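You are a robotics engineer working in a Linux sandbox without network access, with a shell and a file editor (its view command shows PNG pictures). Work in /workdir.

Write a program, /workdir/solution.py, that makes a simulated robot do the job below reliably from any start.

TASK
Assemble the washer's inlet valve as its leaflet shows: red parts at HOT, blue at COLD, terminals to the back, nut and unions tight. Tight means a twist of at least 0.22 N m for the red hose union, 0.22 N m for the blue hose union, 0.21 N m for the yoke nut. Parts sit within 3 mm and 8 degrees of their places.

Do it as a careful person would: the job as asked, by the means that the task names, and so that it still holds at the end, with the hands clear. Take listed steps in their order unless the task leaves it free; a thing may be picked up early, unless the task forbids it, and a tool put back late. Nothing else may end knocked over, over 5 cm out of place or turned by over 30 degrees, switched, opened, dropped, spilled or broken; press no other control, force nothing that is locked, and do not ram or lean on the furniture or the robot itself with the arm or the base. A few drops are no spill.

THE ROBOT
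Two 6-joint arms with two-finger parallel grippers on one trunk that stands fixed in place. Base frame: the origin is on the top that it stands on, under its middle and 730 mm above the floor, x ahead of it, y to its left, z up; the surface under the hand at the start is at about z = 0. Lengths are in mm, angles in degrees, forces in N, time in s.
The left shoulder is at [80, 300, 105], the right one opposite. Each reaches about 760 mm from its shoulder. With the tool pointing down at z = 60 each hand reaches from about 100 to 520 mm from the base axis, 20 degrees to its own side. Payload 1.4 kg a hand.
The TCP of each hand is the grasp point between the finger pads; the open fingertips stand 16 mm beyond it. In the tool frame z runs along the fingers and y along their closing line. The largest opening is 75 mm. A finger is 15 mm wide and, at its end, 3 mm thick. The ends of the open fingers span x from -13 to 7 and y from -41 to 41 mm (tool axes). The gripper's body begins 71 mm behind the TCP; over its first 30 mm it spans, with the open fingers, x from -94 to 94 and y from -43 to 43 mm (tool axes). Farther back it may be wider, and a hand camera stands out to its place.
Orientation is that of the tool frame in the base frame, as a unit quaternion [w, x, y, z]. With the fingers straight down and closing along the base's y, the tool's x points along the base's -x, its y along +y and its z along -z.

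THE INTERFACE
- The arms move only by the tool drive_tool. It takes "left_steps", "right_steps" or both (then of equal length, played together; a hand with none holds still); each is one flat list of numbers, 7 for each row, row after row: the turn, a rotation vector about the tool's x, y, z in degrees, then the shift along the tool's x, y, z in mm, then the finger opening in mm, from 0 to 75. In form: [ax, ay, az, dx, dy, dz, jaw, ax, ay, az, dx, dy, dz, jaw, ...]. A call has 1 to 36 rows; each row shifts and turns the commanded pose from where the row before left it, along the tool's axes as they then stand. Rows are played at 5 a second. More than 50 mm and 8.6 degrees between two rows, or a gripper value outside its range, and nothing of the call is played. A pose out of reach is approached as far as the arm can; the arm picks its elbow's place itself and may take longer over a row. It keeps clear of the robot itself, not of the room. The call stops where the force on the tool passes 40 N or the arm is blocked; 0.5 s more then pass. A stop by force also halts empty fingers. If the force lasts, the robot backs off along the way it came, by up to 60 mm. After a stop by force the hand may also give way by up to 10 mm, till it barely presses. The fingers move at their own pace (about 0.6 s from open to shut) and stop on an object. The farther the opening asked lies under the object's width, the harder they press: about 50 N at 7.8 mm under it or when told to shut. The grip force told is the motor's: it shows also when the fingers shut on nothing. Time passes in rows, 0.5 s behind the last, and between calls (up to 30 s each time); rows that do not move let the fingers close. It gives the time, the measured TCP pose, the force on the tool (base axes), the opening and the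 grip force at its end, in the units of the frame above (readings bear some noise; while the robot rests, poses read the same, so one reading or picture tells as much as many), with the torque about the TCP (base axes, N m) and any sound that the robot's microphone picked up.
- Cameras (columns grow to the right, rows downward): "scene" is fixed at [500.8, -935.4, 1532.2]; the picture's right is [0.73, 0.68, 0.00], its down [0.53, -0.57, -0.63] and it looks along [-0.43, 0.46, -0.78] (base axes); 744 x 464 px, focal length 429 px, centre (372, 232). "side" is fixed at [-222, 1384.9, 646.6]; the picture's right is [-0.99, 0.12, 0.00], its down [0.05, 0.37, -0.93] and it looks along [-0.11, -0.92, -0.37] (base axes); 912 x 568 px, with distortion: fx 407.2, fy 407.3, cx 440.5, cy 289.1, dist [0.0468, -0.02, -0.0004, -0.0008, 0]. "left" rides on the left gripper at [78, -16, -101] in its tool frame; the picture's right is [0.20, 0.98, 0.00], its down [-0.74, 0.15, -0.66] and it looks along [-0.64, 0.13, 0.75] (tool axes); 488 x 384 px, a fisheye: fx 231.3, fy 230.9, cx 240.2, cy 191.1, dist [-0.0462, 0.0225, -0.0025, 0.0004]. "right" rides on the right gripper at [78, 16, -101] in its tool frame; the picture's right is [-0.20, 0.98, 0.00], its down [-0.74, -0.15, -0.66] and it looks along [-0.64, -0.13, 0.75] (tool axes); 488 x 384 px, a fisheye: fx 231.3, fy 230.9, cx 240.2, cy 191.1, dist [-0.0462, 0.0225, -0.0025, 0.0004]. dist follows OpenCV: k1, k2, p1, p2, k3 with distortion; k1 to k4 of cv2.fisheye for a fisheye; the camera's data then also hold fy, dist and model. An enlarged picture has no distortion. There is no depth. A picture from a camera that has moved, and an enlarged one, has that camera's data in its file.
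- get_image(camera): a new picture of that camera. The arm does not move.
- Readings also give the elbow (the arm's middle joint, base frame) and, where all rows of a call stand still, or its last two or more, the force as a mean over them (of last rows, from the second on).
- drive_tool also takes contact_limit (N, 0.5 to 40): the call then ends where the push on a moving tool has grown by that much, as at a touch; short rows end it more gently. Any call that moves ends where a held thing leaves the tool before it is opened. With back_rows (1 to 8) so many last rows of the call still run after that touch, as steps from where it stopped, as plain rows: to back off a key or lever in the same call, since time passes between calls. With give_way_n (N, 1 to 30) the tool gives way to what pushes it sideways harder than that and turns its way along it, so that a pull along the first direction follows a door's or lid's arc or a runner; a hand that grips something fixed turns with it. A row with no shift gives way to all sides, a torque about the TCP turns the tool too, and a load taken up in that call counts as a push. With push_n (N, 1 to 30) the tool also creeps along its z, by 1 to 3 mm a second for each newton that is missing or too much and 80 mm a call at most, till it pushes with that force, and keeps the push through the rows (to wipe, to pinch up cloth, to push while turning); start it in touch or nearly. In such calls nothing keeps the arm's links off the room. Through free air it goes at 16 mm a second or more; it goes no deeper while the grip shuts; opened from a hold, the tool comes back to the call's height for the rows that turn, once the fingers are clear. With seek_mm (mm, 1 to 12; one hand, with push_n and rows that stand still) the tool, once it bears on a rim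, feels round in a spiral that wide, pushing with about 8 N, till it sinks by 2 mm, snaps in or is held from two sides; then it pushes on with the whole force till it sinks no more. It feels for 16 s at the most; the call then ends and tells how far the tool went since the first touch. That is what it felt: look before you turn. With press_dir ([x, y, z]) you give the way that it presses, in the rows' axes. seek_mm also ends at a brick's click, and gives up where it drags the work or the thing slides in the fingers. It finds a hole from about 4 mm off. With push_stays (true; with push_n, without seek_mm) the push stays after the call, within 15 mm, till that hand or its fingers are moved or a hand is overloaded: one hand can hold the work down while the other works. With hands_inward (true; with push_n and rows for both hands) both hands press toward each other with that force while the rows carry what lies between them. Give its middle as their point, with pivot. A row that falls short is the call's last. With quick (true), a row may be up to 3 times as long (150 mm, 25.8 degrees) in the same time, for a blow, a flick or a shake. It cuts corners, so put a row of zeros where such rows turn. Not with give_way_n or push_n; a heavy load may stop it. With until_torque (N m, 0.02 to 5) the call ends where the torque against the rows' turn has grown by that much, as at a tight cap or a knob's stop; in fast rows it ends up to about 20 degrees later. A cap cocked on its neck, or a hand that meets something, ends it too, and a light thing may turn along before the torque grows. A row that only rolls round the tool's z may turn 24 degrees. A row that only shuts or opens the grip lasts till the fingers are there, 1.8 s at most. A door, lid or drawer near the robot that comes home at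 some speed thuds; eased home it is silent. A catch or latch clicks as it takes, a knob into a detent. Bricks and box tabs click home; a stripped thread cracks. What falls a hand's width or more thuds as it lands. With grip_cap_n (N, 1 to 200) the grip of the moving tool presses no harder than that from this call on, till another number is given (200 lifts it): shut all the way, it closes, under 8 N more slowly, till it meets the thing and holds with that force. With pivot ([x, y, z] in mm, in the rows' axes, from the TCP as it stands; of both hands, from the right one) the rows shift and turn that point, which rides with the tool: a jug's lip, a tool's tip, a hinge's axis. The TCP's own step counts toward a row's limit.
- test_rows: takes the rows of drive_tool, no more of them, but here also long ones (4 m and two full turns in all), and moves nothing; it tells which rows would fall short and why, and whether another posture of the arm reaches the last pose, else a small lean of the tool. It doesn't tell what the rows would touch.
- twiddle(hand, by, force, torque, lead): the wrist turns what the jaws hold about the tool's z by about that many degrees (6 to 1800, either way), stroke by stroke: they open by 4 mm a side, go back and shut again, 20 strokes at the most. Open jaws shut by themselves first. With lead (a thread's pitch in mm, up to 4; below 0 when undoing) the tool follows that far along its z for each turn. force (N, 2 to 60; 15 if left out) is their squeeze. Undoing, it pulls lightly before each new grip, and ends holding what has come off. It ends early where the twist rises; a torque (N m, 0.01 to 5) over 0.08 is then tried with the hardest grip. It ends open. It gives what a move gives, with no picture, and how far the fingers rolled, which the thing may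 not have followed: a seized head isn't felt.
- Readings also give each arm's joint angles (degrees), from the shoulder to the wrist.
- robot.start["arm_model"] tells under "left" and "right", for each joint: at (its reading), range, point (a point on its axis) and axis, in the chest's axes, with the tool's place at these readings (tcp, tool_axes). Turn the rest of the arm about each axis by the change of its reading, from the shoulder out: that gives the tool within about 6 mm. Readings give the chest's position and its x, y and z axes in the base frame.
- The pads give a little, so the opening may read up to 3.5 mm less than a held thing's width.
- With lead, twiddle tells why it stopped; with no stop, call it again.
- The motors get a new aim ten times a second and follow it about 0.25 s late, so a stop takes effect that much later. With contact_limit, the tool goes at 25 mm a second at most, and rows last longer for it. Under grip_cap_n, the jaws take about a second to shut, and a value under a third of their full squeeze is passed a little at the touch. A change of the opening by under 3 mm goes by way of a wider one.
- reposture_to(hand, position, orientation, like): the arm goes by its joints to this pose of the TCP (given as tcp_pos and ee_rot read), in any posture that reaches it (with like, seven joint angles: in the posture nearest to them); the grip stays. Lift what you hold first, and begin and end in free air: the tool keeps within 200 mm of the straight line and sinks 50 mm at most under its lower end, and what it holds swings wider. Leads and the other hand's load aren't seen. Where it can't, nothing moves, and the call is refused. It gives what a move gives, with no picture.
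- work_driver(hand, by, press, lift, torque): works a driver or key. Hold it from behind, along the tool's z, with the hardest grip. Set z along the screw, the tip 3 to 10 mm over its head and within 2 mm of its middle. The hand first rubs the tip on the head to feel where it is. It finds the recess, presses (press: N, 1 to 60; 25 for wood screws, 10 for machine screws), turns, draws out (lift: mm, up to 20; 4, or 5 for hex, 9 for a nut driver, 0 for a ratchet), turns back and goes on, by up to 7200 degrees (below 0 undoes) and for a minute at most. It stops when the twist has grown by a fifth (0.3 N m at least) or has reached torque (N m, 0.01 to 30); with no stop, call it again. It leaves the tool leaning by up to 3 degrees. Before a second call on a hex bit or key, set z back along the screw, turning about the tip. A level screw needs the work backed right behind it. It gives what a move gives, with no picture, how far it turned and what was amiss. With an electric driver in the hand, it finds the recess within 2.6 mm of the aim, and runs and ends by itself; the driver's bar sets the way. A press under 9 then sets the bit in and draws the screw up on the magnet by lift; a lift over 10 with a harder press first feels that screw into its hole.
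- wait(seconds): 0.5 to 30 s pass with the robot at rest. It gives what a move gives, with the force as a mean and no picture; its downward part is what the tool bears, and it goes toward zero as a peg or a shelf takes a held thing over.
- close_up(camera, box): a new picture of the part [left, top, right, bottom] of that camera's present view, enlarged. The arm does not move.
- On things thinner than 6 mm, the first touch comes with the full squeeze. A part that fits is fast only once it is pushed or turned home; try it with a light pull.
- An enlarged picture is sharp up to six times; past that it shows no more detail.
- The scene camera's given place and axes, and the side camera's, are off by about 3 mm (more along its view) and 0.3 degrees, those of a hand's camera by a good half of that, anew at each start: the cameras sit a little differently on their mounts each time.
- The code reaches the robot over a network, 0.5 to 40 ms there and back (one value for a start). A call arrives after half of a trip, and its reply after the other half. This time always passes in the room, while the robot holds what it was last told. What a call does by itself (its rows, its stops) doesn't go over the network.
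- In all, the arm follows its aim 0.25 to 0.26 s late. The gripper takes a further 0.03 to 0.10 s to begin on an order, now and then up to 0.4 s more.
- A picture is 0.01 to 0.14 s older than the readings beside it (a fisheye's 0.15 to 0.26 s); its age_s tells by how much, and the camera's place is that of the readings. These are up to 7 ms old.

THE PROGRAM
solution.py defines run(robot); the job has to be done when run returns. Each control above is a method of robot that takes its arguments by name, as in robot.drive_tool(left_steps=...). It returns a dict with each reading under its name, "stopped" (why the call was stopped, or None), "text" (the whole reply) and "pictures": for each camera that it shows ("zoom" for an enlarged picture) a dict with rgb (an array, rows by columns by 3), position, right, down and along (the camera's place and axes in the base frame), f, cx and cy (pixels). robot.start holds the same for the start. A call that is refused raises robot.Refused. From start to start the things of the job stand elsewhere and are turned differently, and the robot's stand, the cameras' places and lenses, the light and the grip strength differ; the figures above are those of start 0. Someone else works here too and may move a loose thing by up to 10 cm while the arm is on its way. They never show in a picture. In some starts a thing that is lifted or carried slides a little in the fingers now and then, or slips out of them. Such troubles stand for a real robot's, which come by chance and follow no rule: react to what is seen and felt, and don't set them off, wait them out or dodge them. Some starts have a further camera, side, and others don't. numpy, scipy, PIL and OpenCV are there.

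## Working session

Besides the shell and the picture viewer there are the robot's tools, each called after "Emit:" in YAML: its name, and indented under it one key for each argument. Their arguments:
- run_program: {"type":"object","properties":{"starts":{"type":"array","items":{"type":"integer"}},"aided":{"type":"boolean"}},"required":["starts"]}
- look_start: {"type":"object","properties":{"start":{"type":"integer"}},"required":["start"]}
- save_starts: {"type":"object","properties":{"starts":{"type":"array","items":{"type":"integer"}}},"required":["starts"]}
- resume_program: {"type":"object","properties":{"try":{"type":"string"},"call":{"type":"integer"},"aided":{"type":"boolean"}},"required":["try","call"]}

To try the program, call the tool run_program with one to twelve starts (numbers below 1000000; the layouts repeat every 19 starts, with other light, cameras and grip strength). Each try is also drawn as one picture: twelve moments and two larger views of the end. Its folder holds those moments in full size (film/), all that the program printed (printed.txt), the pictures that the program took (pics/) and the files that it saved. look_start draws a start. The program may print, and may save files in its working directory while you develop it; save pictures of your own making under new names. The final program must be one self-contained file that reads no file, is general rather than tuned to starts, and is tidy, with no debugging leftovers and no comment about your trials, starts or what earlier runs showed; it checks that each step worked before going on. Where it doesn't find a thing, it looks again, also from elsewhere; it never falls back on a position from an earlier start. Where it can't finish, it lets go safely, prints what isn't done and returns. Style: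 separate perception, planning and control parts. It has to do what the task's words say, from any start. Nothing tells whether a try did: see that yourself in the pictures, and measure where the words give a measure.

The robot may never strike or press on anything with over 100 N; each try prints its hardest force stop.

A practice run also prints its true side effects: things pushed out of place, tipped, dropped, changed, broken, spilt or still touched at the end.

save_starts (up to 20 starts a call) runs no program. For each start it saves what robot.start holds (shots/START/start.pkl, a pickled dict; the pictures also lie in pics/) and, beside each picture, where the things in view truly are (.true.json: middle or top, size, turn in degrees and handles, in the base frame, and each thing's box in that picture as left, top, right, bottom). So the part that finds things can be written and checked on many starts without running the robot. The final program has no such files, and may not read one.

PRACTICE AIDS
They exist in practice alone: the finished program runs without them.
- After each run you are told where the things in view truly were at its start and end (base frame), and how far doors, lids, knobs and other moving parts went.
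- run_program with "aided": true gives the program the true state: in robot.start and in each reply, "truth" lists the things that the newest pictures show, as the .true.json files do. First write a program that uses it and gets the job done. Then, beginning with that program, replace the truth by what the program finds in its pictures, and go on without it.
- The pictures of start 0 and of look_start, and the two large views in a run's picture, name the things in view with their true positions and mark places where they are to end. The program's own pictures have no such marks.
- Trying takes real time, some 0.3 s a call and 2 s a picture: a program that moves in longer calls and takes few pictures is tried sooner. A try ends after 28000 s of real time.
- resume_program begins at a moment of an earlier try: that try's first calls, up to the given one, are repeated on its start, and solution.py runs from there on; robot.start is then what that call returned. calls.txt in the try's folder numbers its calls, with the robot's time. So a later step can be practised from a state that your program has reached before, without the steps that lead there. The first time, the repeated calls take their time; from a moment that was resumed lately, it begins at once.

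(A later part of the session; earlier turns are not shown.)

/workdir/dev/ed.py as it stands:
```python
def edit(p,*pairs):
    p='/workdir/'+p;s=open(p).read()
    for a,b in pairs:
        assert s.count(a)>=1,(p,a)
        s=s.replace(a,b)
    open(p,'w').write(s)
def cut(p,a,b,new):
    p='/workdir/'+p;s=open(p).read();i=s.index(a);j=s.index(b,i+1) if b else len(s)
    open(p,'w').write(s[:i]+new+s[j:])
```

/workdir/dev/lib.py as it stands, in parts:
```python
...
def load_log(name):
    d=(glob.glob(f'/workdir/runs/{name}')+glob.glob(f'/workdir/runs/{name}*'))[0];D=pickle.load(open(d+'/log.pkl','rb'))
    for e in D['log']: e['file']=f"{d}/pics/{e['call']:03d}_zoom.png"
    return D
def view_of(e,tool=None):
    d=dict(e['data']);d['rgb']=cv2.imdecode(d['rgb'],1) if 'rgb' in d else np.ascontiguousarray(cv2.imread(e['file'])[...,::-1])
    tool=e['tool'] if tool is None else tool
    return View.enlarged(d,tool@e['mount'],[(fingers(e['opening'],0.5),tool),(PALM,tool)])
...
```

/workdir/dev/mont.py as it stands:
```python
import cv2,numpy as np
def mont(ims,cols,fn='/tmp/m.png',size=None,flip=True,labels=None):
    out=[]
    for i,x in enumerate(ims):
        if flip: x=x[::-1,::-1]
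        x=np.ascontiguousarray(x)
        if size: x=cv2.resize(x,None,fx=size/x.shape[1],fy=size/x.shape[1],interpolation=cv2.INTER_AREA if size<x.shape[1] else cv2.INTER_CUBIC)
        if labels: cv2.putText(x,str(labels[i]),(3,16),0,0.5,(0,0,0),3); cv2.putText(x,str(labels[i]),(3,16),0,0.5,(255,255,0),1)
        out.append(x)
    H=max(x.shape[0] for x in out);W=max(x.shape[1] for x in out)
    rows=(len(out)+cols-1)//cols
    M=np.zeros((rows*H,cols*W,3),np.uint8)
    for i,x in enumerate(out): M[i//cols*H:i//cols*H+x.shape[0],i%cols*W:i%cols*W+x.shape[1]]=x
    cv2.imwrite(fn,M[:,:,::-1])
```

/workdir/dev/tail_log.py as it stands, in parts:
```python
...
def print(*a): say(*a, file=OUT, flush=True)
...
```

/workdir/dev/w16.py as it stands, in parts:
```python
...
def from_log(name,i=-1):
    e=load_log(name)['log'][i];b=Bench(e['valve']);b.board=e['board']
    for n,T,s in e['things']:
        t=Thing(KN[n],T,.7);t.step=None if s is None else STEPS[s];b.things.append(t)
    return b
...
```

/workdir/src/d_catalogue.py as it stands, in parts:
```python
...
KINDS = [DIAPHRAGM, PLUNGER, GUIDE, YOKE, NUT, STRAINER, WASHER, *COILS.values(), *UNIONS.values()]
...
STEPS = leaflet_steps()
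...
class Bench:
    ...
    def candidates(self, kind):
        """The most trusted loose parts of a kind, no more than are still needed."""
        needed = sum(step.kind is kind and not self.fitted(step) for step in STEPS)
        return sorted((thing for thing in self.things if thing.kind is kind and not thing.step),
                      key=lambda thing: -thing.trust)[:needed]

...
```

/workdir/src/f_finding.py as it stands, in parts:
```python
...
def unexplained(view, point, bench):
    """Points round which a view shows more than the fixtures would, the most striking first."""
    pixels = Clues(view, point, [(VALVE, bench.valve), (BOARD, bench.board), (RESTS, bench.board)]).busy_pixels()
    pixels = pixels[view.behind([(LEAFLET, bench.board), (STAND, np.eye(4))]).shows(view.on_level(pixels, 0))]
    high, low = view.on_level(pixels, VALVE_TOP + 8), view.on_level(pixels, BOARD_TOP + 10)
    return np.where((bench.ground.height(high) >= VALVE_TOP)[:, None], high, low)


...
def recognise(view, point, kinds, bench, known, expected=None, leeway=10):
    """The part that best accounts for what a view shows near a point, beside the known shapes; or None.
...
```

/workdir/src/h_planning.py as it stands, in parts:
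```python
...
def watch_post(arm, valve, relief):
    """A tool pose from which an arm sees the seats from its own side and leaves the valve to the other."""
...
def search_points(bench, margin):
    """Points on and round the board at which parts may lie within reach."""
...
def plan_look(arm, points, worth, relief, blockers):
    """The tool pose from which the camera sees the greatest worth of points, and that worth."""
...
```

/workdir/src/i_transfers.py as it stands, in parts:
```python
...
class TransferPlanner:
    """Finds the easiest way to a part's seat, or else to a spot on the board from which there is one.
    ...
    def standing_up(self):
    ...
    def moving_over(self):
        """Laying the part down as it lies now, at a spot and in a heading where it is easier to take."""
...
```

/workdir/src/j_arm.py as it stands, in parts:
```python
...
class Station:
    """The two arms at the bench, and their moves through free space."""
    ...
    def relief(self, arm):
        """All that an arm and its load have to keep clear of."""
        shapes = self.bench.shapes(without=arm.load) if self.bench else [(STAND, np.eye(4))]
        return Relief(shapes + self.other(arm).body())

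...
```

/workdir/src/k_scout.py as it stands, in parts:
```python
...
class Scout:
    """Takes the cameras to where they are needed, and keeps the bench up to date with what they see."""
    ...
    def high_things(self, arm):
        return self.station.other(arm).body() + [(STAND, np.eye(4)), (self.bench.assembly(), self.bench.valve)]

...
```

```bash
cd /workdir; tail -3 runs/032_start5/calls.txt; ls runs/032_start5/pics | tail -3; cat src/e_pictures.py src/f_finding.py
```

```text
81 136.2 s drive_tool
82 136.2 s close_up
83 136.6 s close_up
100_zoom.png
101_zoom.json
101_zoom.png
# =============================================================================
# Perception: views, and fitting a shape to the edges in them
# =============================================================================

class Lens:
    """Projects between a camera's own frame and its pixels."""

    def __init__(self, f, centre, k=None):
        self.f, self.centre, self.k, self.fisheye = np.array(f), np.array(centre), k, k is not None

    @classmethod
    def of(cls, picture):
        f, centre = [picture['f'], picture.get('fy', picture['f'])], np.array([picture['cx'], picture['cy']])
        return cls(f, centre - 0.5, picture['dist']) if picture.get('model') == 'fisheye' else cls(f, centre - 0.2)

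    def _bent(self, theta):
        return theta * np.polyval(np.r_[self.k[::-1], 1.0], theta ** 2)

    def project(self, points):
        xy, z = points[..., :2], points[..., 2:]
        if not self.fisheye:
            return self.centre + self.f * xy / np.maximum(z, 1e-3)
        return self.centre + self.f * unit(xy) * self._bent(np.arctan2(norm(xy)[..., None], z))

    def rays(self, pixels):
        xy = (np.asarray(pixels, float) - self.centre) / self.f
        if not self.fisheye:
            return unit(np.concatenate([xy, np.ones_like(xy[..., :1])], -1))
        theta = r = norm(xy)[..., None]
        for _ in range(8):
            theta = theta + r - self._bent(theta)
        return np.concatenate([unit(xy) * np.sin(theta), np.cos(theta)], -1)


def lab_colours(rgb):
    return cv2.cvtColor(rgb.astype(np.float32) / 255, cv2.COLOR_RGB2Lab)


def colour_gradients(lab, blur):
    """The x and y gradients of lightness and of the two colour channels."""
    smooth = np.dstack([cv2.GaussianBlur(lab[..., 0], (0, 0), blur),
                        cv2.GaussianBlur(lab[..., 1:], (0, 0), max(blur, 1.2))])
    return [cv2.Sobel(smooth, cv2.CV_32F, dx, 1 - dx, scale=0.125) for dx in (1, 0)]


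def clarity(gradient):
    """How clear an edge is, from 0 to 1."""
    return gradient ** 2 / (gradient ** 2 + 1)


class View:
    """A picture, where its camera stood, and the (shape, pose) pairs that may block its sight."""

    def __init__(self, rgb, lens, camera, blockers, valid):
        self.rgb, self.lens, self.camera, self.blockers = rgb, lens, camera, blockers
        self.valid = cv2.erode(np.uint8(valid), np.ones((5, 5)), borderValue=0)
        self._gradients = {}

    @classmethod
    def whole(cls, picture, camera, blockers):
        """The view of a fisheye picture; its corners are dark."""
        lens, (rows, columns) = Lens.of(picture), np.indices(picture['rgb'].shape[:2])
        return cls(picture['rgb'], lens, camera, blockers, np.hypot(columns - lens.centre[0], rows - lens.centre[1]) < 236)

    @classmethod
    def enlarged(cls, picture, camera, blockers):
        """The view of an enlarged picture, as if the camera had been turned towards its middle."""
        return cls(picture['rgb'], Lens.of(picture), camera, blockers, np.ones(picture['rgb'].shape[:2])).straightened()

    def straightened(self):
        height, width = self.valid.shape
        pixels = np.float32([[0, 0], [width, 0], [width, height], [0, height]])
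        corners = self.lens.rays(pixels)
        R = swing(UP, unit(corners.sum(0)))
        flat = Lens([1, 1], [0, 0]).project(corners @ R)
        f = np.sqrt(height * width / cv2.contourArea(np.float32(flat)))
        lens, size = Lens([f, f], -f * flat.min(0)), np.int32(f * np.ptp(flat, axis=0))
        warp = cv2.getPerspectiveTransform(pixels, np.float32(lens.project(corners @ R)))
        rgb = cv2.warpPerspective(self.rgb, warp, size, flags=cv2.INTER_CUBIC, borderMode=cv2.BORDER_REPLICATE)
        return View(rgb, lens, self.camera @ pose(R=R), self.blockers, cv2.warpPerspective(self.valid, warp, size))

    @property
    def eye(self):
        return self.camera[:3, 3]

    def behind(self, blockers):
        view = copy(self)
        view.blockers = self.blockers + blockers
        return view

    def project(self, points):
        return self.lens.project(apply(inverse(self.camera), points))

    def rays(self, pixels):
        return rotate(self.camera, self.lens.rays(pixels))

    def on_level(self, pixels, z):
        rays = self.rays(pixels)
        return self.eye + rays * (z - self.eye[2]) / np.minimum(rays[..., 2:], -1e-3)

    def scale(self, point):
        """Pixels per mm at a point."""
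        return self.lens.f[0] / norm(point - self.eye)

    def shows(self, points):
        pixels = np.clip(np.round(self.project(points)), 0, np.array(self.valid.shape[::-1]) - 1).astype(int)
        seen = (self.valid[pixels[:, 1], pixels[:, 0]] > 0) & ((points - self.eye) @ self.camera[:3, 2] > 10)
        for shape, T in self.blockers:
            back = inverse(T)
            seen[seen] = ~shape.hides(apply(back, self.eye), apply(back, points[seen]))
        return seen

    def outline(self, shape, T, spacing):
        """The visible edges of a shape: points, their pixels, normals there, and lengths in pixels."""
        points, tangents, lengths = shape.edges(apply(inverse(T), self.eye), spacing)
        points, tangents = apply(T, points), rotate(T, tangents)
        seen = self.shows(points)
        pixels = self.project(points[seen])
        along = (self.project(points[seen] + 0.01 * tangents[seen]) - pixels) / 0.01
        return points[seen], pixels, unit(along) @ [[0, 1], [-1, 0]], norm(along) * lengths[seen]

    def edges_across(self, pixels, normals, reach):
        """Along each normal: where edges lie, and how clear each is, from 0 to 1."""
        blur = 0.7 if reach < 5 else 1.2
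        if blur not in self._gradients:
            self._gradients[blur] = colour_gradients(lab_colours(self.rgb), blur)
        step = np.clip(reach / 10, 0.25, 1.0)
        offsets = np.arange(-2 * reach, 2 * reach + step, step)
        x, y = np.float32(pixels.T[..., None] + offsets * normals.T[..., None])
        gx, gy = (cv2.remap(g, x, y, cv2.INTER_CUBIC) for g in self._gradients[blur])
        nx, ny = np.float32(normals.T[..., None, None])
        across = norm(gx * nx + gy * ny) * cv2.remap(self.valid, x, y, cv2.INTER_NEAREST)
        strength = np.maximum(across - norm(gy * nx - gx * ny), 0)[:, 1:-1]
        before, here, after = across[:, :-2], across[:, 1:-1], across[:, 2:]
        peak = (here > before) & (here >= after)
        places = offsets[1:-1] + peak * step * (before - after) / np.minimum(2 * (before + after - 2 * here), -1e-6)
        return places, peak * clarity(strength)


class EdgeSearch:
    """The edges of one view that lie near a shape's outline, and how a step of the shape moves that."""

    def __init__(self, view, shape, T, reach):
        scale = view.scale(apply(T, shape.middle))
        self.reach = np.clip(reach * scale, 2.0, 24.0)
        self.points, pixels, normals, lengths = view.outline(shape, T, max(8 / scale, shape.radius / 40))
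        self.weights = np.minimum(lengths / 8, 1)
        moved = view.project(self.points[:, None] + 0.01 * np.eye(3)) - pixels[:, None]
        slopes = np.sum(moved * normals[:, None], 2) / 0.01
        self.jacobian = np.c_[slopes, np.radians(np.cross(self.points - T[:3, 3], slopes))]
        if len(pixels):
            self.places, self.clarity = view.edges_across(pixels, normals, self.reach)

    def pull(self, step, narrowing):
        """Where the edges draw each outline point after a step, how firmly, and how well it lies on one."""
        spread = max(self.reach * narrowing, 0.6)
        shares = self.clarity * np.exp(-0.5 * ((self.places - (self.jacobian @ step)[:, None]) / spread) ** 2)
        total = shares.sum(1)
        firmness = self.weights * total / (total + 0.15) / spread ** 2
        return (shares * self.places).sum(1) / (total + 1e-9), firmness, shares.max(1)


class Fit:
    """The pose at which a shape best lies on the edges in some views.

    doubt is the covariance of the guess; reaches tell how far edges are sought, pass by pass.
    score is the share of the outline that lies on edges; information is the inverse covariance.
    """

    def __init__(self, shape, guess, views, doubt, reaches=(2.0, 1.0, 0.5, 0.3), start=None):
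        self.pose, self.score = guess if start is None else start, 0.0
        self.information = prior = np.linalg.inv(doubt)
        for reach in reaches:
            searches = [EdgeSearch(view, shape, self.pose, reach) for view in views]
            searches = [search for search in searches if search.weights.sum() > 3]
            if not searches:
                self.score = 0.0
                return
            J, step = np.vstack([search.jacobian for search in searches]), np.zeros(6)
            held_back = prior @ difference(guess, self.pose)
            for narrowing in np.geomspace(1, 0.25, 7):
                targets, firmness, matches = np.hstack([search.pull(step, narrowing) for search in searches])
                self.information = (J.T * firmness) @ J + prior
                step = np.linalg.solve(self.information, (J.T * firmness) @ targets + held_back)
            self.pose = nudged(self.pose, step)
            self.score = np.average(matches, weights=np.hstack([search.weights for search in searches]))


def doubt(shift, angle, axes=np.eye(3)):
    """The covariance of a pose from its standard deviations along and about some axes."""
    basis = np.kron(np.eye(2), axes[:3, :3])
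    return basis @ np.diag(np.r_[np.broadcast_to(shift, 3), np.broadcast_to(angle, 3)] ** 2.0) @ basis.T


# =============================================================================
# Perception: finding things
# =============================================================================

def camera_mount(picture, read_tool, opening):
    """The camera's pose in the tool frame, set right by where it sees the fingers."""
    axes = Rotation.from_matrix(np.column_stack([picture[key] for key in ('right', 'down', 'along')])).as_matrix()
    told = inverse(read_tool) @ pose(picture['position'], axes)
    fit = Fit(fingers(opening), np.eye(4), [View.whole(picture, told, [])], doubt(3, 0.1), (2.5, 1.5, 1, 0.7))
    return inverse(fit.pose) @ told if fit.score > 0.3 else told


CONVINCING = 0.54

# Each paint as the logarithms of its red and of its blue over its green.
PAINTS = {'wood': (0.24, -0.33), 'grey': (0.03, -0.03), 'yellow': (0.2, -0.66), 'orange': (0.62, -0.54),
          'red': (0.85, -0.2), 'blue': (-0.3, 0.4)}


class Clues:
    """A view's edges by direction, and its paints, on a grid of cells; known outlines are left out."""

    CELL, RIM, DIRECTIONS = 0.7, 95, np.arange(0, 180, 15)

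    def __init__(self, view, point, known=()):
        self.view, self.cell = view, self.CELL * view.scale(point)
        rgb, valid = (cv2.resize(image, None, fx=1 / self.cell, fy=1 / self.cell, interpolation=cv2.INTER_AREA)
                      for image in (view.rgb, view.valid))
        gx, gy = colour_gradients(lab_colours(rgb), 0.7)
        across = np.float32([norm(gx * cos(a) + gy * sin(a)) for a in self.DIRECTIONS])
        self.size, counted = np.array(valid.shape[::-1]), np.array([valid] * len(across))
        for shape, T in known:
            _, pixels, normals, _ = view.outline(shape, T, 1.5)
            for cell, direction in zip(self.cells(pixels).tolist(), self.directions(normals)):
                for k in range(direction - 2, direction + 3):
                    cv2.circle(counted[k % len(counted)], cell, 5, 0, -1)
        self.edges = clarity(np.maximum(across - 1.5 * np.roll(across, 6, 0), 0)) * counted
        logs, brightness = np.log(cv2.GaussianBlur(rgb, (0, 0), 0.7) + 6.0), rgb.max(-1)
        nearest = norm((logs[..., ::2] - logs[..., 1:2])[:, :, None] - list(PAINTS.values())).argmin(-1)
        self.paints = {name: nearest == k for k, name in enumerate(PAINTS)}
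        grey, dark = self.paints['grey'], brightness < 0.6 * np.percentile(brightness, 75)
        self.paints.update(black=dark, grey=grey & (brightness > 0.4 * np.percentile(brightness, 75)), steel=grey & (brightness > 40))
        layers = [*enumerate(self.edges - 0.25 * counted), *((name, (mask - 0.7) * valid) for name, mask in self.paints.items())]
        self.layers = {key: np.pad(np.float32(layer), self.RIM) for key, layer in layers}

    def cells(self, pixels):
        return np.clip((pixels + 0.5) / self.cell, 0, self.size - 1).astype(int)

    def directions(self, normals):
        return np.round(heading(normals) / 15).astype(int) % len(self.DIRECTIONS)

    def patches(self, shape, T):
        """Cells, paints and areas of a shape's visible skin. Steel mirrors its surroundings unless it faces up."""
        points, normals, paints = shape.skin
        eye = apply(inverse(T), self.view.eye)
        facing = np.sum(normals * unit(eye - points), 1)
        seen = (facing > 0.3) & ((paints != 'steel') | (rotate(T, normals)[:, 2] > 0.8))
        seen[seen] = ~shape.hides(eye, points[seen]) & self.view.shows(apply(T, points[seen]))
        return self.cells(self.view.project(apply(T, points[seen]))), paints[seen], facing[seen] * PATCH ** 2

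    def likeness(self, kind, T):
        """The share of a part's main paint that shows where it should."""
        cells, paints, areas = self.patches(kind.shape, T)
        areas = areas * (paints == kind.paint)
        return self.paints[kind.paint][cells[:, 1], cells[:, 0]] @ areas / max(areas.sum(), 1)

    def painted_area(self, paint, point, radius):
        (x, y), (rows, columns) = self.cells(self.view.project(point)), np.indices(self.size[::-1])
        return self.paints[paint][np.hypot(columns - x, rows - y) < radius / self.CELL].sum() * self.CELL ** 2

    def slide(self, shape, T, reach):
        """The evidence for a shape at its best place on the same level within reach, and its pose there."""
        view, reach = self.view, min(int(reach / self.CELL), self.RIM)
        _, pixels, normals, lengths = view.outline(shape, T, 2.5)
        cells, paints, areas = self.patches(shape, T)
        total = np.zeros((2 * reach + 1, 2 * reach + 1), np.float32)
        for (x, y), key, weight in zip(np.vstack([self.cells(pixels), cells]) + self.RIM, [*self.directions(normals), *paints],
                                       np.float32(np.r_[lengths / self.cell * self.CELL, 0.1 * areas])):
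            total += weight * self.layers[key][y - reach:y + reach + 1, x - reach:x + reach + 1]
        middle, (row, column) = apply(T, shape.middle), np.unravel_index(total.argmax(), total.shape)
        place = view.on_level(view.project(middle) + self.cell * np.array([column - reach, row - reach]), middle[2])
        return total.max(), shifted(T, place - middle)

    def busy_pixels(self):
        """Pixels round which edges run in more than one direction, the busiest first."""
        sums = np.array([cv2.GaussianBlur(np.maximum(layer - 0.3, 0), (0, 0), 5 / self.CELL) for layer in np.float32(self.edges)])
        busy = sums.sum(0) - np.abs(np.tensordot(np.exp(2j * np.radians(self.DIRECTIONS)), sums, 1))
        rows, columns = np.nonzero((busy > 0.22) & (busy == cv2.dilate(busy, np.ones((21, 21)))))
        return (np.c_[columns, rows][np.argsort(-busy[rows, columns])] + 0.5) * self.cell - 0.5


def best_fit(shape, guess, views, covariance, enough, reaches=(2, 1, 0.5, 0.3)):
    """A fit from the guess; unless that scores enough, also from the likeliest poses within the doubt."""
    best = Fit(shape, guess, views, covariance, reaches)
    reach, scatter = 3 * np.sqrt(np.diag(covariance)[:3].max()), RANDOM.multivariate_normal(np.zeros(6), covariance, 30)
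    for view in views:
        if best.score < enough:
            clues = Clues(view, apply(guess, shape.middle))
            slid = [clues.slide(shape, T, reach) for T in [guess, *nudged(guess, scatter)]]
            for _, start in slid[:1] + sorted(slid[1:], key=lambda found: -found[0])[:4]:
                fit = Fit(shape, guess, views, covariance, reaches, start)
                best = fit if fit.score > best.score + 0.02 else best
    return best


def unexplained(view, point, bench):
    """Points round which a view shows more than the fixtures would, the most striking first."""
    pixels = Clues(view, point, [(VALVE, bench.valve), (BOARD, bench.board), (RESTS, bench.board)]).busy_pixels()
    pixels = pixels[view.behind([(LEAFLET, bench.board), (STAND, np.eye(4))]).shows(view.on_level(pixels, 0))]
    high, low = view.on_level(pixels, VALVE_TOP + 8), view.on_level(pixels, BOARD_TOP + 10)
    return np.where((bench.ground.height(high) >= VALVE_TOP)[:, None], high, low)


def attitudes(kind, tilts):
    """Poses of a part that cover all its looks at some tilts, each with its lowest point at height 0."""
    spins = np.arange(0, kind.period, min(15, 400 / kind.shape.radius) if kind.period > 15 else 15)
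    poses = pose(R=np.array([turn('z', a) @ turn('x', tilt) @ turn('z', b) for tilt in tilts
                             for a in np.linspace(0, 360, int(sin(tilt) * 20) + 1, endpoint=False)
                             for b in (range(0, kind.period, 90) if tilt == 90 else spins - a)]))
    return grounded(kind, poses)


def supported(kind, T, level, ground):
    """Whether there is ground at this level under a part's lowest points."""
    vertices = apply(T, kind.shape.vertices)
    foot = vertices[vertices[:, 2] < vertices[:, 2].min() + 1]
    return level in ground.heights_near(foot.mean(0), 3 + 0.7 * norm(foot - foot.mean(0)).max())


def guesses(clues, kind, point, ground, standing):
    """The likeliest poses of a part near a point: standing, or else lying or leaning on a ledge."""
    view, shape, found = clues.view, kind.shape, []
    reach = 8 + 0.9 * shape.radius
    levels = ground.heights_near(point, reach + 15) & {0, BOARD_TOP, REST_TOP, VALVE_TOP}
    for level in levels:
        leans = [lean for lean in (20, 42) if level < max(levels) and sin(lean) * shape.radius < 20]
        tilts = [0] if standing else [*kind.rests[1:], *leans]
        for T in raised(attitudes(kind, tilts), level) if tilts else []:
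            middle = apply(T, shape.middle)
            evidence, T = clues.slide(shape, shifted(T, view.on_level(view.project(point), middle[2]) - middle), reach)
            if supported(kind, T, level, ground):
                found.append((evidence, T))
    return [T for _, T in sorted(found, key=lambda guess: -guess[0])[:4]]


def recognise(view, point, kinds, bench, known, expected=None, leeway=10):
    """The part that best accounts for what a view shows near a point, beside the known shapes; or None.

    A part that is expected there is known by its outline alone, all others by their paint too.
    """
    clues = Clues(view.behind(known), point, known + [(VALVE, bench.valve), (BOARD, bench.board)])
    kinds = [kind for kind in kinds
             if clues.painted_area(kind.paint, point, kind.shape.radius + 10) > 0.15 * kind.shape.radius ** 2]

    def appraise(kind, guess, by_outline):
        shape, level = kind.shape, tilt(guess) < 3
        fit = Fit(shape, guess, [clues.view], doubt((3, 3, 1), (0.3, 0.3, 8) if level else 4), (2, 1, 0.6, 0.4))
        evidence, trust = clues.slide(shape, fit.pose, 0)[0], fit.score - (0 if level else 0.12)
        clear = fit.score > 0.4 and evidence > (2 if level else 25) + 0.05 * shape.radius ** 2
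        alike = by_outline and trust > CONVINCING or clues.likeness(kind, fit.pose) > np.clip(1 - fit.score, 0.35, 0.55)
        there = norm(view.project(apply(fit.pose, kind.cloud)) - view.project(point)).min() < leeway * view.scale(point)
        return [(evidence * trust, Thing(kind, fit.pose, trust))] if clear and alike and there else []

    found, best = [], None
    for guess in [expected.pose, clues.slide(expected.kind.shape, expected.pose, 8)[1]] if expected else []:
        found += appraise(expected.kind, guess, True)
    for standing in (True, False):
        for kind in kinds:
            for guess in guesses(clues, kind, point, bench.ground, standing):
                found += appraise(kind, guess, False)
        best = max(found, key=lambda merit_and_thing: merit_and_thing[0], default=(0, None))[1]
        if best and best.trust > CONVINCING:
            break
    return best


def blobs(mask, least):
    stats, middles = cv2.connectedComponentsWithStats(np.uint8(mask))[2:]
    return middles[1:][stats[1:, cv2.CC_STAT_AREA] >= least]


def find_valve(view, shape):
    """Fits the valve's shape wherever a red and a blue patch lie as far apart as the rings of its inlets."""
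    r, g, b = np.moveaxis(cv2.GaussianBlur(view.rgb, (0, 0), 0.8) + 1.0, 2, 0)
    reds = view.on_level(blobs((r > 2.0 * g) & (r > 45), 15), VALVE_TOP)
    blues = view.on_level(blobs((b > 1.7 * r) & (b > 45), 15), VALVE_TOP)
    best = None
    for red in reds:
        for blue in blues[np.abs(norm(blues - red) - 2 * INLET_Y) < 25]:
            guess = pose((red + blue) / 2, turn('z', heading(red - blue) - 90)) @ pose([-INLET_X, 0, 0])
            fit = best_fit(shape, guess, [view], doubt((12, 12, 8), 4), 0.7, (6, 3, 1.5, 1))
            best = fit if best is None or fit.score > best.score else best
    return best if best is not None and best.score > 0.45 else None
```

```bash
cd /workdir; grep -n -B12 -A14 "slipped out" runs/032_start1/out.txt | cut -c1-200; grep -B12 -A4 "grip failed" runs/032_start1/out.txt | cut -c1-200
```

```text
485-     line install [-0.82 -0.06  5.8  -0.22 -0.14 -0.06] F [1.5 0.8 1.3] M [ 0.    0.01 -0.02] w 32.9 ff 29.4
486-     press  [-0.01  0.   -0.21] F [-1.4  0.7  1.7] M [-0.02 -0.05  0.  ] w 32.9 ff 29.3
487-TRIAL red hose union circle3 FAIL [ 0.97 -0.06] [-2.06 -0.41] 9.3 9.1 9.0 [-1.57 -0.08] 4 F [-0.8  0.3  5. ] M [ 0.05  0.   -0.01] w 32.8 ff 28.8
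488-     swivel 10 -> 9.2 twist -0.25 F [5.5 0.1 3.6] M [ 0.09  0.46 -0.19] w 32.3 ff 27.7 [-0.13  0.66  6.63]
489-     swivel -10 -> -9.2 twist 0.04 F [-3.   1.3 -0.1] M [ 0.03 -0.01  0.  ] w 32.3 ff 26.9 [ 0.47 -0.26 12.52]
490-    anchor right 206 [ 0.01 -0.35  0.2  -0.03  0.02 -0.06] 
491-    anchor left 207 [ 0.47 -0.32  0.54 -0.01  0.03  0.05] 
492-    fit install red hose union [207, 206] 0.67 [-0.61 -1.1   0.08 -0.27  0.17 -0.07]
493-     line install [ 0.77 -0.73  2.63 -0.53 -0.6   0.01] F [ 6.3 -0.5  7.7] M [ 0.1   0.44 -0.06] w 31.6 ff 27.8
494-     press  [-0.1  0.   0. ] F [ 5.1 -0.5  5.9] M [ 0.08  0.32 -0.04] w 31.6 ff 28.7
495-TRIAL red hose union in [-0.53  0.07] [0.29 0.29] 6.2 6.2
496-      [650] stopped: stopped in row 3 (left hand): the held thing left the tool; the commanded pose is now the measured one
497:hose union at HOT: it slipped out of the fingers
498-    anchor right 208 [ 0.53  0.86 -0.41  0.05 -0.01 -0.18] 
499-    anchor left 209 [-0.37  0.88 -0.56 -0.05  0.04 -0.03] 
500-    fit find_again red hose union [209, 208] 0.67 [-0.14  0.14  6.61  0.22  0.   -0.03]
501-== hose union at HOT call 656 t 909.9 real 1520 cpu 161 pics 210
502-   plan left final at [384. 169.  67.] tilt 0 lean 5 stroke 180 [-24.  23.  86.  66.   1.  14.] [-18.  19.  92.  67.  -4. -79.]
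503-hose union at HOT: there is no clear way
504-    anchor right 210 [-0.02 -0.09  0.06 -0.    0.01 -0.02] 
505-    anchor left 211 [ 0.25  0.06 -0.   -0.07  0.07 -0.86] 
506-    fit find_again red hose union [211, 210] 0.66 [-0.11  0.12  6.63  0.24  0.01 -2.59]
507-== hose union at HOT call 659 t 912.7 real 1525 cpu 163 pics 212
508-   plan left final at [384. 169.  67.] tilt 0 lean 5 stroke 180 [-23.  23.  86.  66.   1.   9.] [-18.  19.  93.  67.  -4. -79.]
509-hose union at HOT: there is no clear way
510-    anchor right 212 [ 0.03  0.09 -0.06  0.01  0.    0.01] 
511-    anchor left 213 [ 0.11 -0.04 -0.13 -0.13  0.06 -0.89] 
    recognise 59 [497. 143.  22.] None 1.8s
    recognise 60 [383. 354.  22.] None 0.1s
    recognise 63 [329. 455.  22.] None 1.0s
    recognise 70 [ 200. -101.   22.] ('strainer', array([ 205. , -112.9,    0.3]), 0, 0.58) 0.2s
   survey done; missing [] 16 call 100 t 147.4 real 229 cpu 86 pics 71
== diaphragm at HOT call 100 t 147.4 real 229 cpu 86 pics 71
   plan left final at [285.  52.  12.] tilt 1 lean 5 stroke 0.0 [-58.  16. 107.  56.  -4.  91.] [ -11.   28.   84.   66.    6. -101.]
    recognise 71 [285.  52.  20.] ('diaphragm', array([283.8,  52. ,  13.2]), 0, 0.9) 0.2s
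   plan left final at [284.  52.  13.] tilt 0 lean 5 stroke 0.0 [-59.  16. 107.  55.  -5.  91.] [ -11.   28.   84.   66.    6. -101.]
    fit pick diaphragm [72] 0.81 [ 0.57  0.95  0.47  0.24 -0.06  0.11]
     line pick [-0.1   0.18 -0.38  0.15 -0.2   0.1 ] F [ 0.3 -0.1  1. ] M [ 0.    0.02 -0.06] w 44.8 ff 0.1
     shut F [-1.9  2.2  0.8] M [-0.03  0.04 -0.04] w 24.6 ff 29.5
diaphragm at HOT: the grip failed
    recognise 74 [282.  53.  22.] ('diaphragm', array([285.7,  51.8,  13.8]), 0, 0.92) 0.1s
   survey done; missing [] 16 call 115 t 163.6 real 244 cpu 88 pics 75
== diaphragm at HOT call 115 t 163.6 real 244 cpu 88 pics 75
   plan left final at [286.  52.  14.] tilt 0 lean 10 stroke 0.0 [-49.  17. 104.  49.   3.  13.] [-18.  32.  76.  69.  -9. -77.]
```

```bash
cd /workdir; ls runs/032_start5/pics | grep png | tr '\n' ' '; echo; ls -la --time-style=full-iso runs/032_start5 | head -12; grep -c . runs/032_start5/calls.txt; grep close_up runs/032_start5/calls.txt | cut -d' ' -f1 | tr '\n' ' '; echo; ls runs/032_start1/pics | grep png | head -75| tr '\n' ' '; echo;  grep close_up runs/032_start1/calls.txt | head -75 | cut -d' ' -f1 | tr '\n' ' '; cat runs/032_start5/printed.txt; ls -la runs/027_start8; cat runs/027_start8/printed.txt
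```

```text
000_left.png 000_right.png 000_scene.png 000_side.png 002_zoom.png 005_zoom.png 007_zoom.png 009_zoom.png 012_zoom.png 014_zoom.png 017_zoom.png 019_zoom.png 023_zoom.png 025_zoom.png 028_zoom.png 030_zoom.png 032_zoom.png 035_zoom.png 037_zoom.png 039_zoom.png 044_zoom.png 045_zoom.png 047_zoom.png 048_zoom.png 049_zoom.png 050_zoom.png 052_zoom.png 053_zoom.png 054_zoom.png 056_zoom.png 057_zoom.png 059_zoom.png 060_zoom.png 061_zoom.png 063_zoom.png 064_zoom.png 066_zoom.png 067_zoom.png 071_zoom.png 072_zoom.png 073_zoom.png 074_zoom.png 075_zoom.png 076_zoom.png 077_zoom.png 078_zoom.png 081_zoom.png 082_zoom.png 084_zoom.png 085_zoom.png 086_zoom.png 087_zoom.png 088_zoom.png 091_zoom.png 093_zoom.png 095_zoom.png 096_zoom.png 098_zoom.png 100_zoom.png 101_zoom.png 
total 1540
drwxr-xr-x  4 agent agent    4096 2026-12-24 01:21:08.588294863 +0000 .
drwxr-xr-x 77 agent agent    4096 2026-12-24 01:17:32.504285749 +0000 ..
-rw-r--r--  1 agent agent    1650 1970-01-01 00:00:00.000000000 +0000 calls.txt
drwxr-xr-x  2 agent agent    4096 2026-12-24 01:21:08.552294861 +0000 film
-rw-r--r--  1 agent agent 1431703 1970-01-01 00:00:00.000000000 +0000 film.png
-rw-r--r--  1 agent agent    3541 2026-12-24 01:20:32.852293355 +0000 out.txt
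drwxr-xr-x  2 agent agent    4096 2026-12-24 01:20:47.518579763 +0000 pics
-rw-r--r--  1 agent agent       0 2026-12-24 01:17:30.791955233 +0000 printed.txt
-rw-r--r--  1 agent agent  116086 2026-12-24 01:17:30.419030976 +0000 solution.py
83
2 4 6 8 10 12 14 16 19 21 23 25 27 29 31 33 37 38 39 40 41 42 43 44 45 46 47 48 49 50 51 52 53 54 56 57 58 59 60 61 62 63 65 66 68 69 70 71 72 74 76 78 79 80 82 83 
000_left.png 000_right.png 000_scene.png 000_side.png 002_zoom.png 005_zoom.png 007_zoom.png 009_zoom.png 012_zoom.png 014_zoom.png 017_zoom.png 019_zoom.png 023_zoom.png 026_zoom.png 028_zoom.png 030_zoom.png 033_zoom.png 035_zoom.png 038_zoom.png 040_zoom.png 045_zoom.png 046_zoom.png 047_zoom.png 049_zoom.png 050_zoom.png 051_zoom.png 052_zoom.png 053_zoom.png 055_zoom.png 056_zoom.png 057_zoom.png 058_zoom.png 060_zoom.png 061_zoom.png 064_zoom.png 065_zoom.png 066_zoom.png 067_zoom.png 070_zoom.png 071_zoom.png 072_zoom.png 073_zoom.png 074_zoom.png 075_zoom.png 076_zoom.png 077_zoom.png 078_zoom.png 079_zoom.png 080_zoom.png 082_zoom.png 084_zoom.png 085_zoom.png 086_zoom.png 088_zoom.png 091_zoom.png 092_zoom.png 093_zoom.png 094_zoom.png 095_zoom.png 096_zoom.png 097_zoom.png 098_zoom.png 100_zoom.png 101_zoom.png 102_zoom.png 104_zoom.png 106_zoom.png 107_zoom.png 108_zoom.png 111_zoom.png 113_zoom.png 115_zoom.png 118_zoom.png 119_zoom.png 120_zoom.png 
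2 4 6 8 10 12 14 16 19 21 23 25 27 29 31 33 37 38 39 40 41 42 43 44 45 46 47 48 49 50 52 53 54 55 57 58 59 60 61 62 63 64 65 66 67 68 69 70 71 72 74 75 76 77 78 79 80 81 83 84 85 86 88 89 90 92 94 96 98 99 100 103 107 114 115 total 1100
drwxr-xr-x  4 agent agent   4096 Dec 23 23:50 .
drwxr-xr-x 77 agent agent   4096 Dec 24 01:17 ..
-rw-r--r--  1 agent agent     36 Jan  1  1970 calls.txt
drwxr-xr-x  2 agent agent   4096 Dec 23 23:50 film
-rw-r--r--  1 agent agent 987600 Jan  1  1970 film.png
-rw-r--r--  1 agent agent     74 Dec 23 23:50 out.txt
drwxr-xr-x  2 agent agent   4096 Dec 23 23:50 pics
-rw-r--r--  1 agent agent      0 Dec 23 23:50 printed.txt
-rw-r--r--  1 agent agent 107031 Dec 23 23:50 solution.py
```

```bash
cd /workdir/dev; export OMP_NUM_THREADS=1 OPENBLAS_NUM_THREADS=1; ls ../runs/032_start5/pics/*zoom.png | wc -l; python3 - <<'E'
from ed import *
edit('dev/lib.py',('''    for e in D['log']: e['file']=f"{d}/pics/{e['call']:03d}_zoom.png"
''','''    for e,f in zip(D['log'],sorted(glob.glob(d+'/pics/*_zoom.png'),key=lambda f:int(os.path.basename(f).split('_')[0]))): e['file']=f
'''))
E
cat > w20.py <<'E'
from w16 import *
import tracemalloc,resource
def peak(name,f):
    tracemalloc.start();t=time.time();r=f();print(name,round(tracemalloc.get_traced_memory()[1]/1e6),'MB',round(time.time()-t,1),'s rss',resource.getrusage(0).ru_maxrss//1000);tracemalloc.stop();return r
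b=from_log('032_start1',71);st=Station(Kin(1));st.bench=b;L=load_log('032_start1')['log'];arm=st.arms[0]
rel=peak('relief',lambda:st.relief(arm))
for m in (80,180):
    pts=search_points(b,m);peak('plan_look',lambda:plan_look(arm,pts,np.ones(len(pts)),rel,Scout(st).high_things(arm)))
peak('post',lambda:watch_post(arm,b.valve,rel))
for i in (0,6,9,14):
    p=b.candidates(STEPS[i].kind)[0];P=peak('planner',lambda:TransferPlanner(st.arms,b,p,STEPS[i],0,None));peak(' su',lambda:list(P.standing_up()));peak(' mo',lambda:list(P.moving_over()))
for i in (0,1,20,45,59,63):
    e=L[i];v=peak('view',lambda:view_of(e));print(v.rgb.shape)
    if i>15: peak('recognise',lambda:recognise(v,e['args'][0],KINDS,b,[]));peak('unexp',lambda:unexplained(v,e['args'][0],b))
print(sorted((view_of(e).rgb.shape[:2] for e in L[:80]),key=lambda s:-s[0]*s[1])[:5])
E
python3 w20.py
```

```text
56
relief 14 MB 0.0 s rss 140
plan_look 67 MB 0.4 s rss 205
plan_look 93 MB 0.4 s rss 230
post 29 MB 0.1 s rss 230
planner 25 MB 0.2 s rss 230
 su 31 MB 0.8 s rss 230
 mo 17 MB 2.0 s rss 230
planner 14 MB 0.0 s rss 230
 su 49 MB 1.1 s rss 230
 mo 8 MB 0.7 s rss 230
planner 18 MB 0.1 s rss 230
 su 25 MB 0.6 s rss 230
 mo 8 MB 0.8 s rss 230
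planner 19 MB 0.1 s rss 230
 su 25 MB 0.6 s rss 230
 mo 10 MB 1.4 s rss 230
view 3 MB 0.0 s rss 230
(470, 662, 3)
view 3 MB 0.0 s rss 230
(462, 612, 3)
view 3 MB 0.0 s rss 230
(525, 596, 3)
recognise 41 MB 1.1 s rss 230
unexp 35 MB 0.1 s rss 230
view 3 MB 0.0 s rss 230
(558, 597, 3)
recognise 101 MB 2.3 s rss 258
unexp 101 MB 0.2 s rss 303
view 3 MB 0.0 s rss 303
(489, 635, 3)
recognise 41 MB 8.1 s rss 303
unexp 35 MB 0.1 s rss 303
view 3 MB 0.0 s rss 303
(613, 613, 3)
recognise 67 MB 13.9 s rss 303
unexp 67 MB 0.1 s rss 303
[(682, 682), (656, 653), (640, 639), (637, 635), (633, 631)]
```

```bash
cd /workdir/dev; export OMP_NUM_THREADS=1 OPENBLAS_NUM_THREADS=1; for n in 095 096 098 100 101; do cat ../runs/032_start5/pics/${n}_zoom.json | tr -d ' \n' | cut -c1-400; echo; done; python3 - <<'E'
from lib import *
ims=[cv2.imread(f'../runs/032_start5/pics/{n}_zoom.png') for n in ('095','096','098','100','101')]
print([i.shape for i in ims]); 
os.path.exists('/tmp/m.png') and os.remove('/tmp/m.png')
cv2.imwrite('/tmp/m.png',np.hstack([cv2.resize(i,(300,300)) for i in ims]))
E
cat ../runs/032_start5/out.txt | tail -22 | cut -c1-150
```

```text
{"position":[87.3,111.4,344.5],"right":[-0.5976,0.6485,-0.4715],"down":[0.4255,0.7549,0.4991],"along":[0.6796,0.0977,-0.7271],"f":614.3,"cx":287.4,"cy":451.4,"age_s":0.251}

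{"position":[87.1,111.3,344.6],"right":[-0.598,0.6481,-0.4715],"down":[0.4255,0.7552,0.4986],"along":[0.6793,0.0976,-0.7274],"f":370.1,"cx":71.5,"cy":530.1,"age_s":0.233}

{"position":[87.0,111.1,344.7],"right":[-0.5985,0.6477,-0.4715],"down":[0.4256,0.7557,0.4978],"along":[0.6788,0.0973,-0.7279],"f":327.4,"cx":-143.9,"cy":188.3,"age_s":0.243}

{"position":[228.3,142.0,341.4],"right":[-0.8503,0.2436,-0.4665],"down":[-0.0444,0.8502,0.5247],"along":[0.5244,0.4669,-0.7121],"f":416.2,"cx":188.7,"cy":527.9,"age_s":0.244}

{"position":[228.3,142.0,341.5],"right":[-0.8503,0.2435,-0.4666],"down":[-0.0444,0.8502,0.5247],"along":[0.5245,0.4669,-0.7121],"f":113.8,"cx":243.8,"cy":243.8,"age_s":0.224}

[(488, 488, 3), (488, 488, 3), (488, 488, 3), (488, 488, 3), (488, 488, 3)]
    recognise 20 [310. 269.  22.] ('plunger guide', array([299.1, 287.8,  14.2]), 0, 0.71) 0.5s
    recognise 21 [293. 413.  22.] ('blue coil', array([258.7, 407.4,  15.3]), 0, 0.72) 1.3s
    recognise 22 [503. 434.  22.] ('strainer', array([485.9, 440.2,  12. ]), 0, 0.6) 2.9s
    recognise 23 [197. 119.  22.] None 10.8s
    recognise 24 [318. 454.  22.] ('plunger', array([315.6, 455.7,  12.4]), 0, 0.62) 2.0s
    recognise 25 [365. 419.  22.] None 10.9s
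    recognise 26 [183. 106.  22.] ('strainer', array([178.2,  99.5,  12.5]), 0, 0.62) 2.9s
    recognise 27 [258. 267.  22.] ('hose washer', array([243.4, 260.1,  21. ]), 0, 0.82) 1.4s
    recognise 28 [446. 191.  22.] None 3.9s
    recognise 29 [334. 352.  22.] None 4.8s
    recognise 30 [438. 333.  22.] None 5.9s
    recognise 31 [319. 313.  22.] None 4.3s
    recognise 32 [304. 193.  22.] None 6.7s
    recognise 33 [288. 441.  22.] None 3.6s
    recognise 35 [243.  29.  22.] ('yoke nut', array([248.7,  29.7,  13.3]), 0, 0.9) 0.5s
    recognise 36 [147. -56.  22.] ('diaphragm', array([145.8, -67.7,   1.3]), 0, 0.88) 0.4s
    recognise 38 [ 531. -270.   22.] ('red coil', array([ 534.4, -247.2,    0.4]), 0, 0.87) 2.6s
    recognise 39 [ 412. -316.   22.] ('plunger guide', array([ 402.8, -265.8,   11.4]), 0, 0.75) 0.3s
    recognise 40 [ 415. -234.   22.] ('plunger', array([ 415.5, -207.5,   11.3]), 0, 0.85) 0.2s
    recognise 45 [262. 257.  22.] None 0.6s
    recognise 47 [353. 344.  22.] None 0.2s
    recognise 48 [354. 361.  22.] None 0.2s
```

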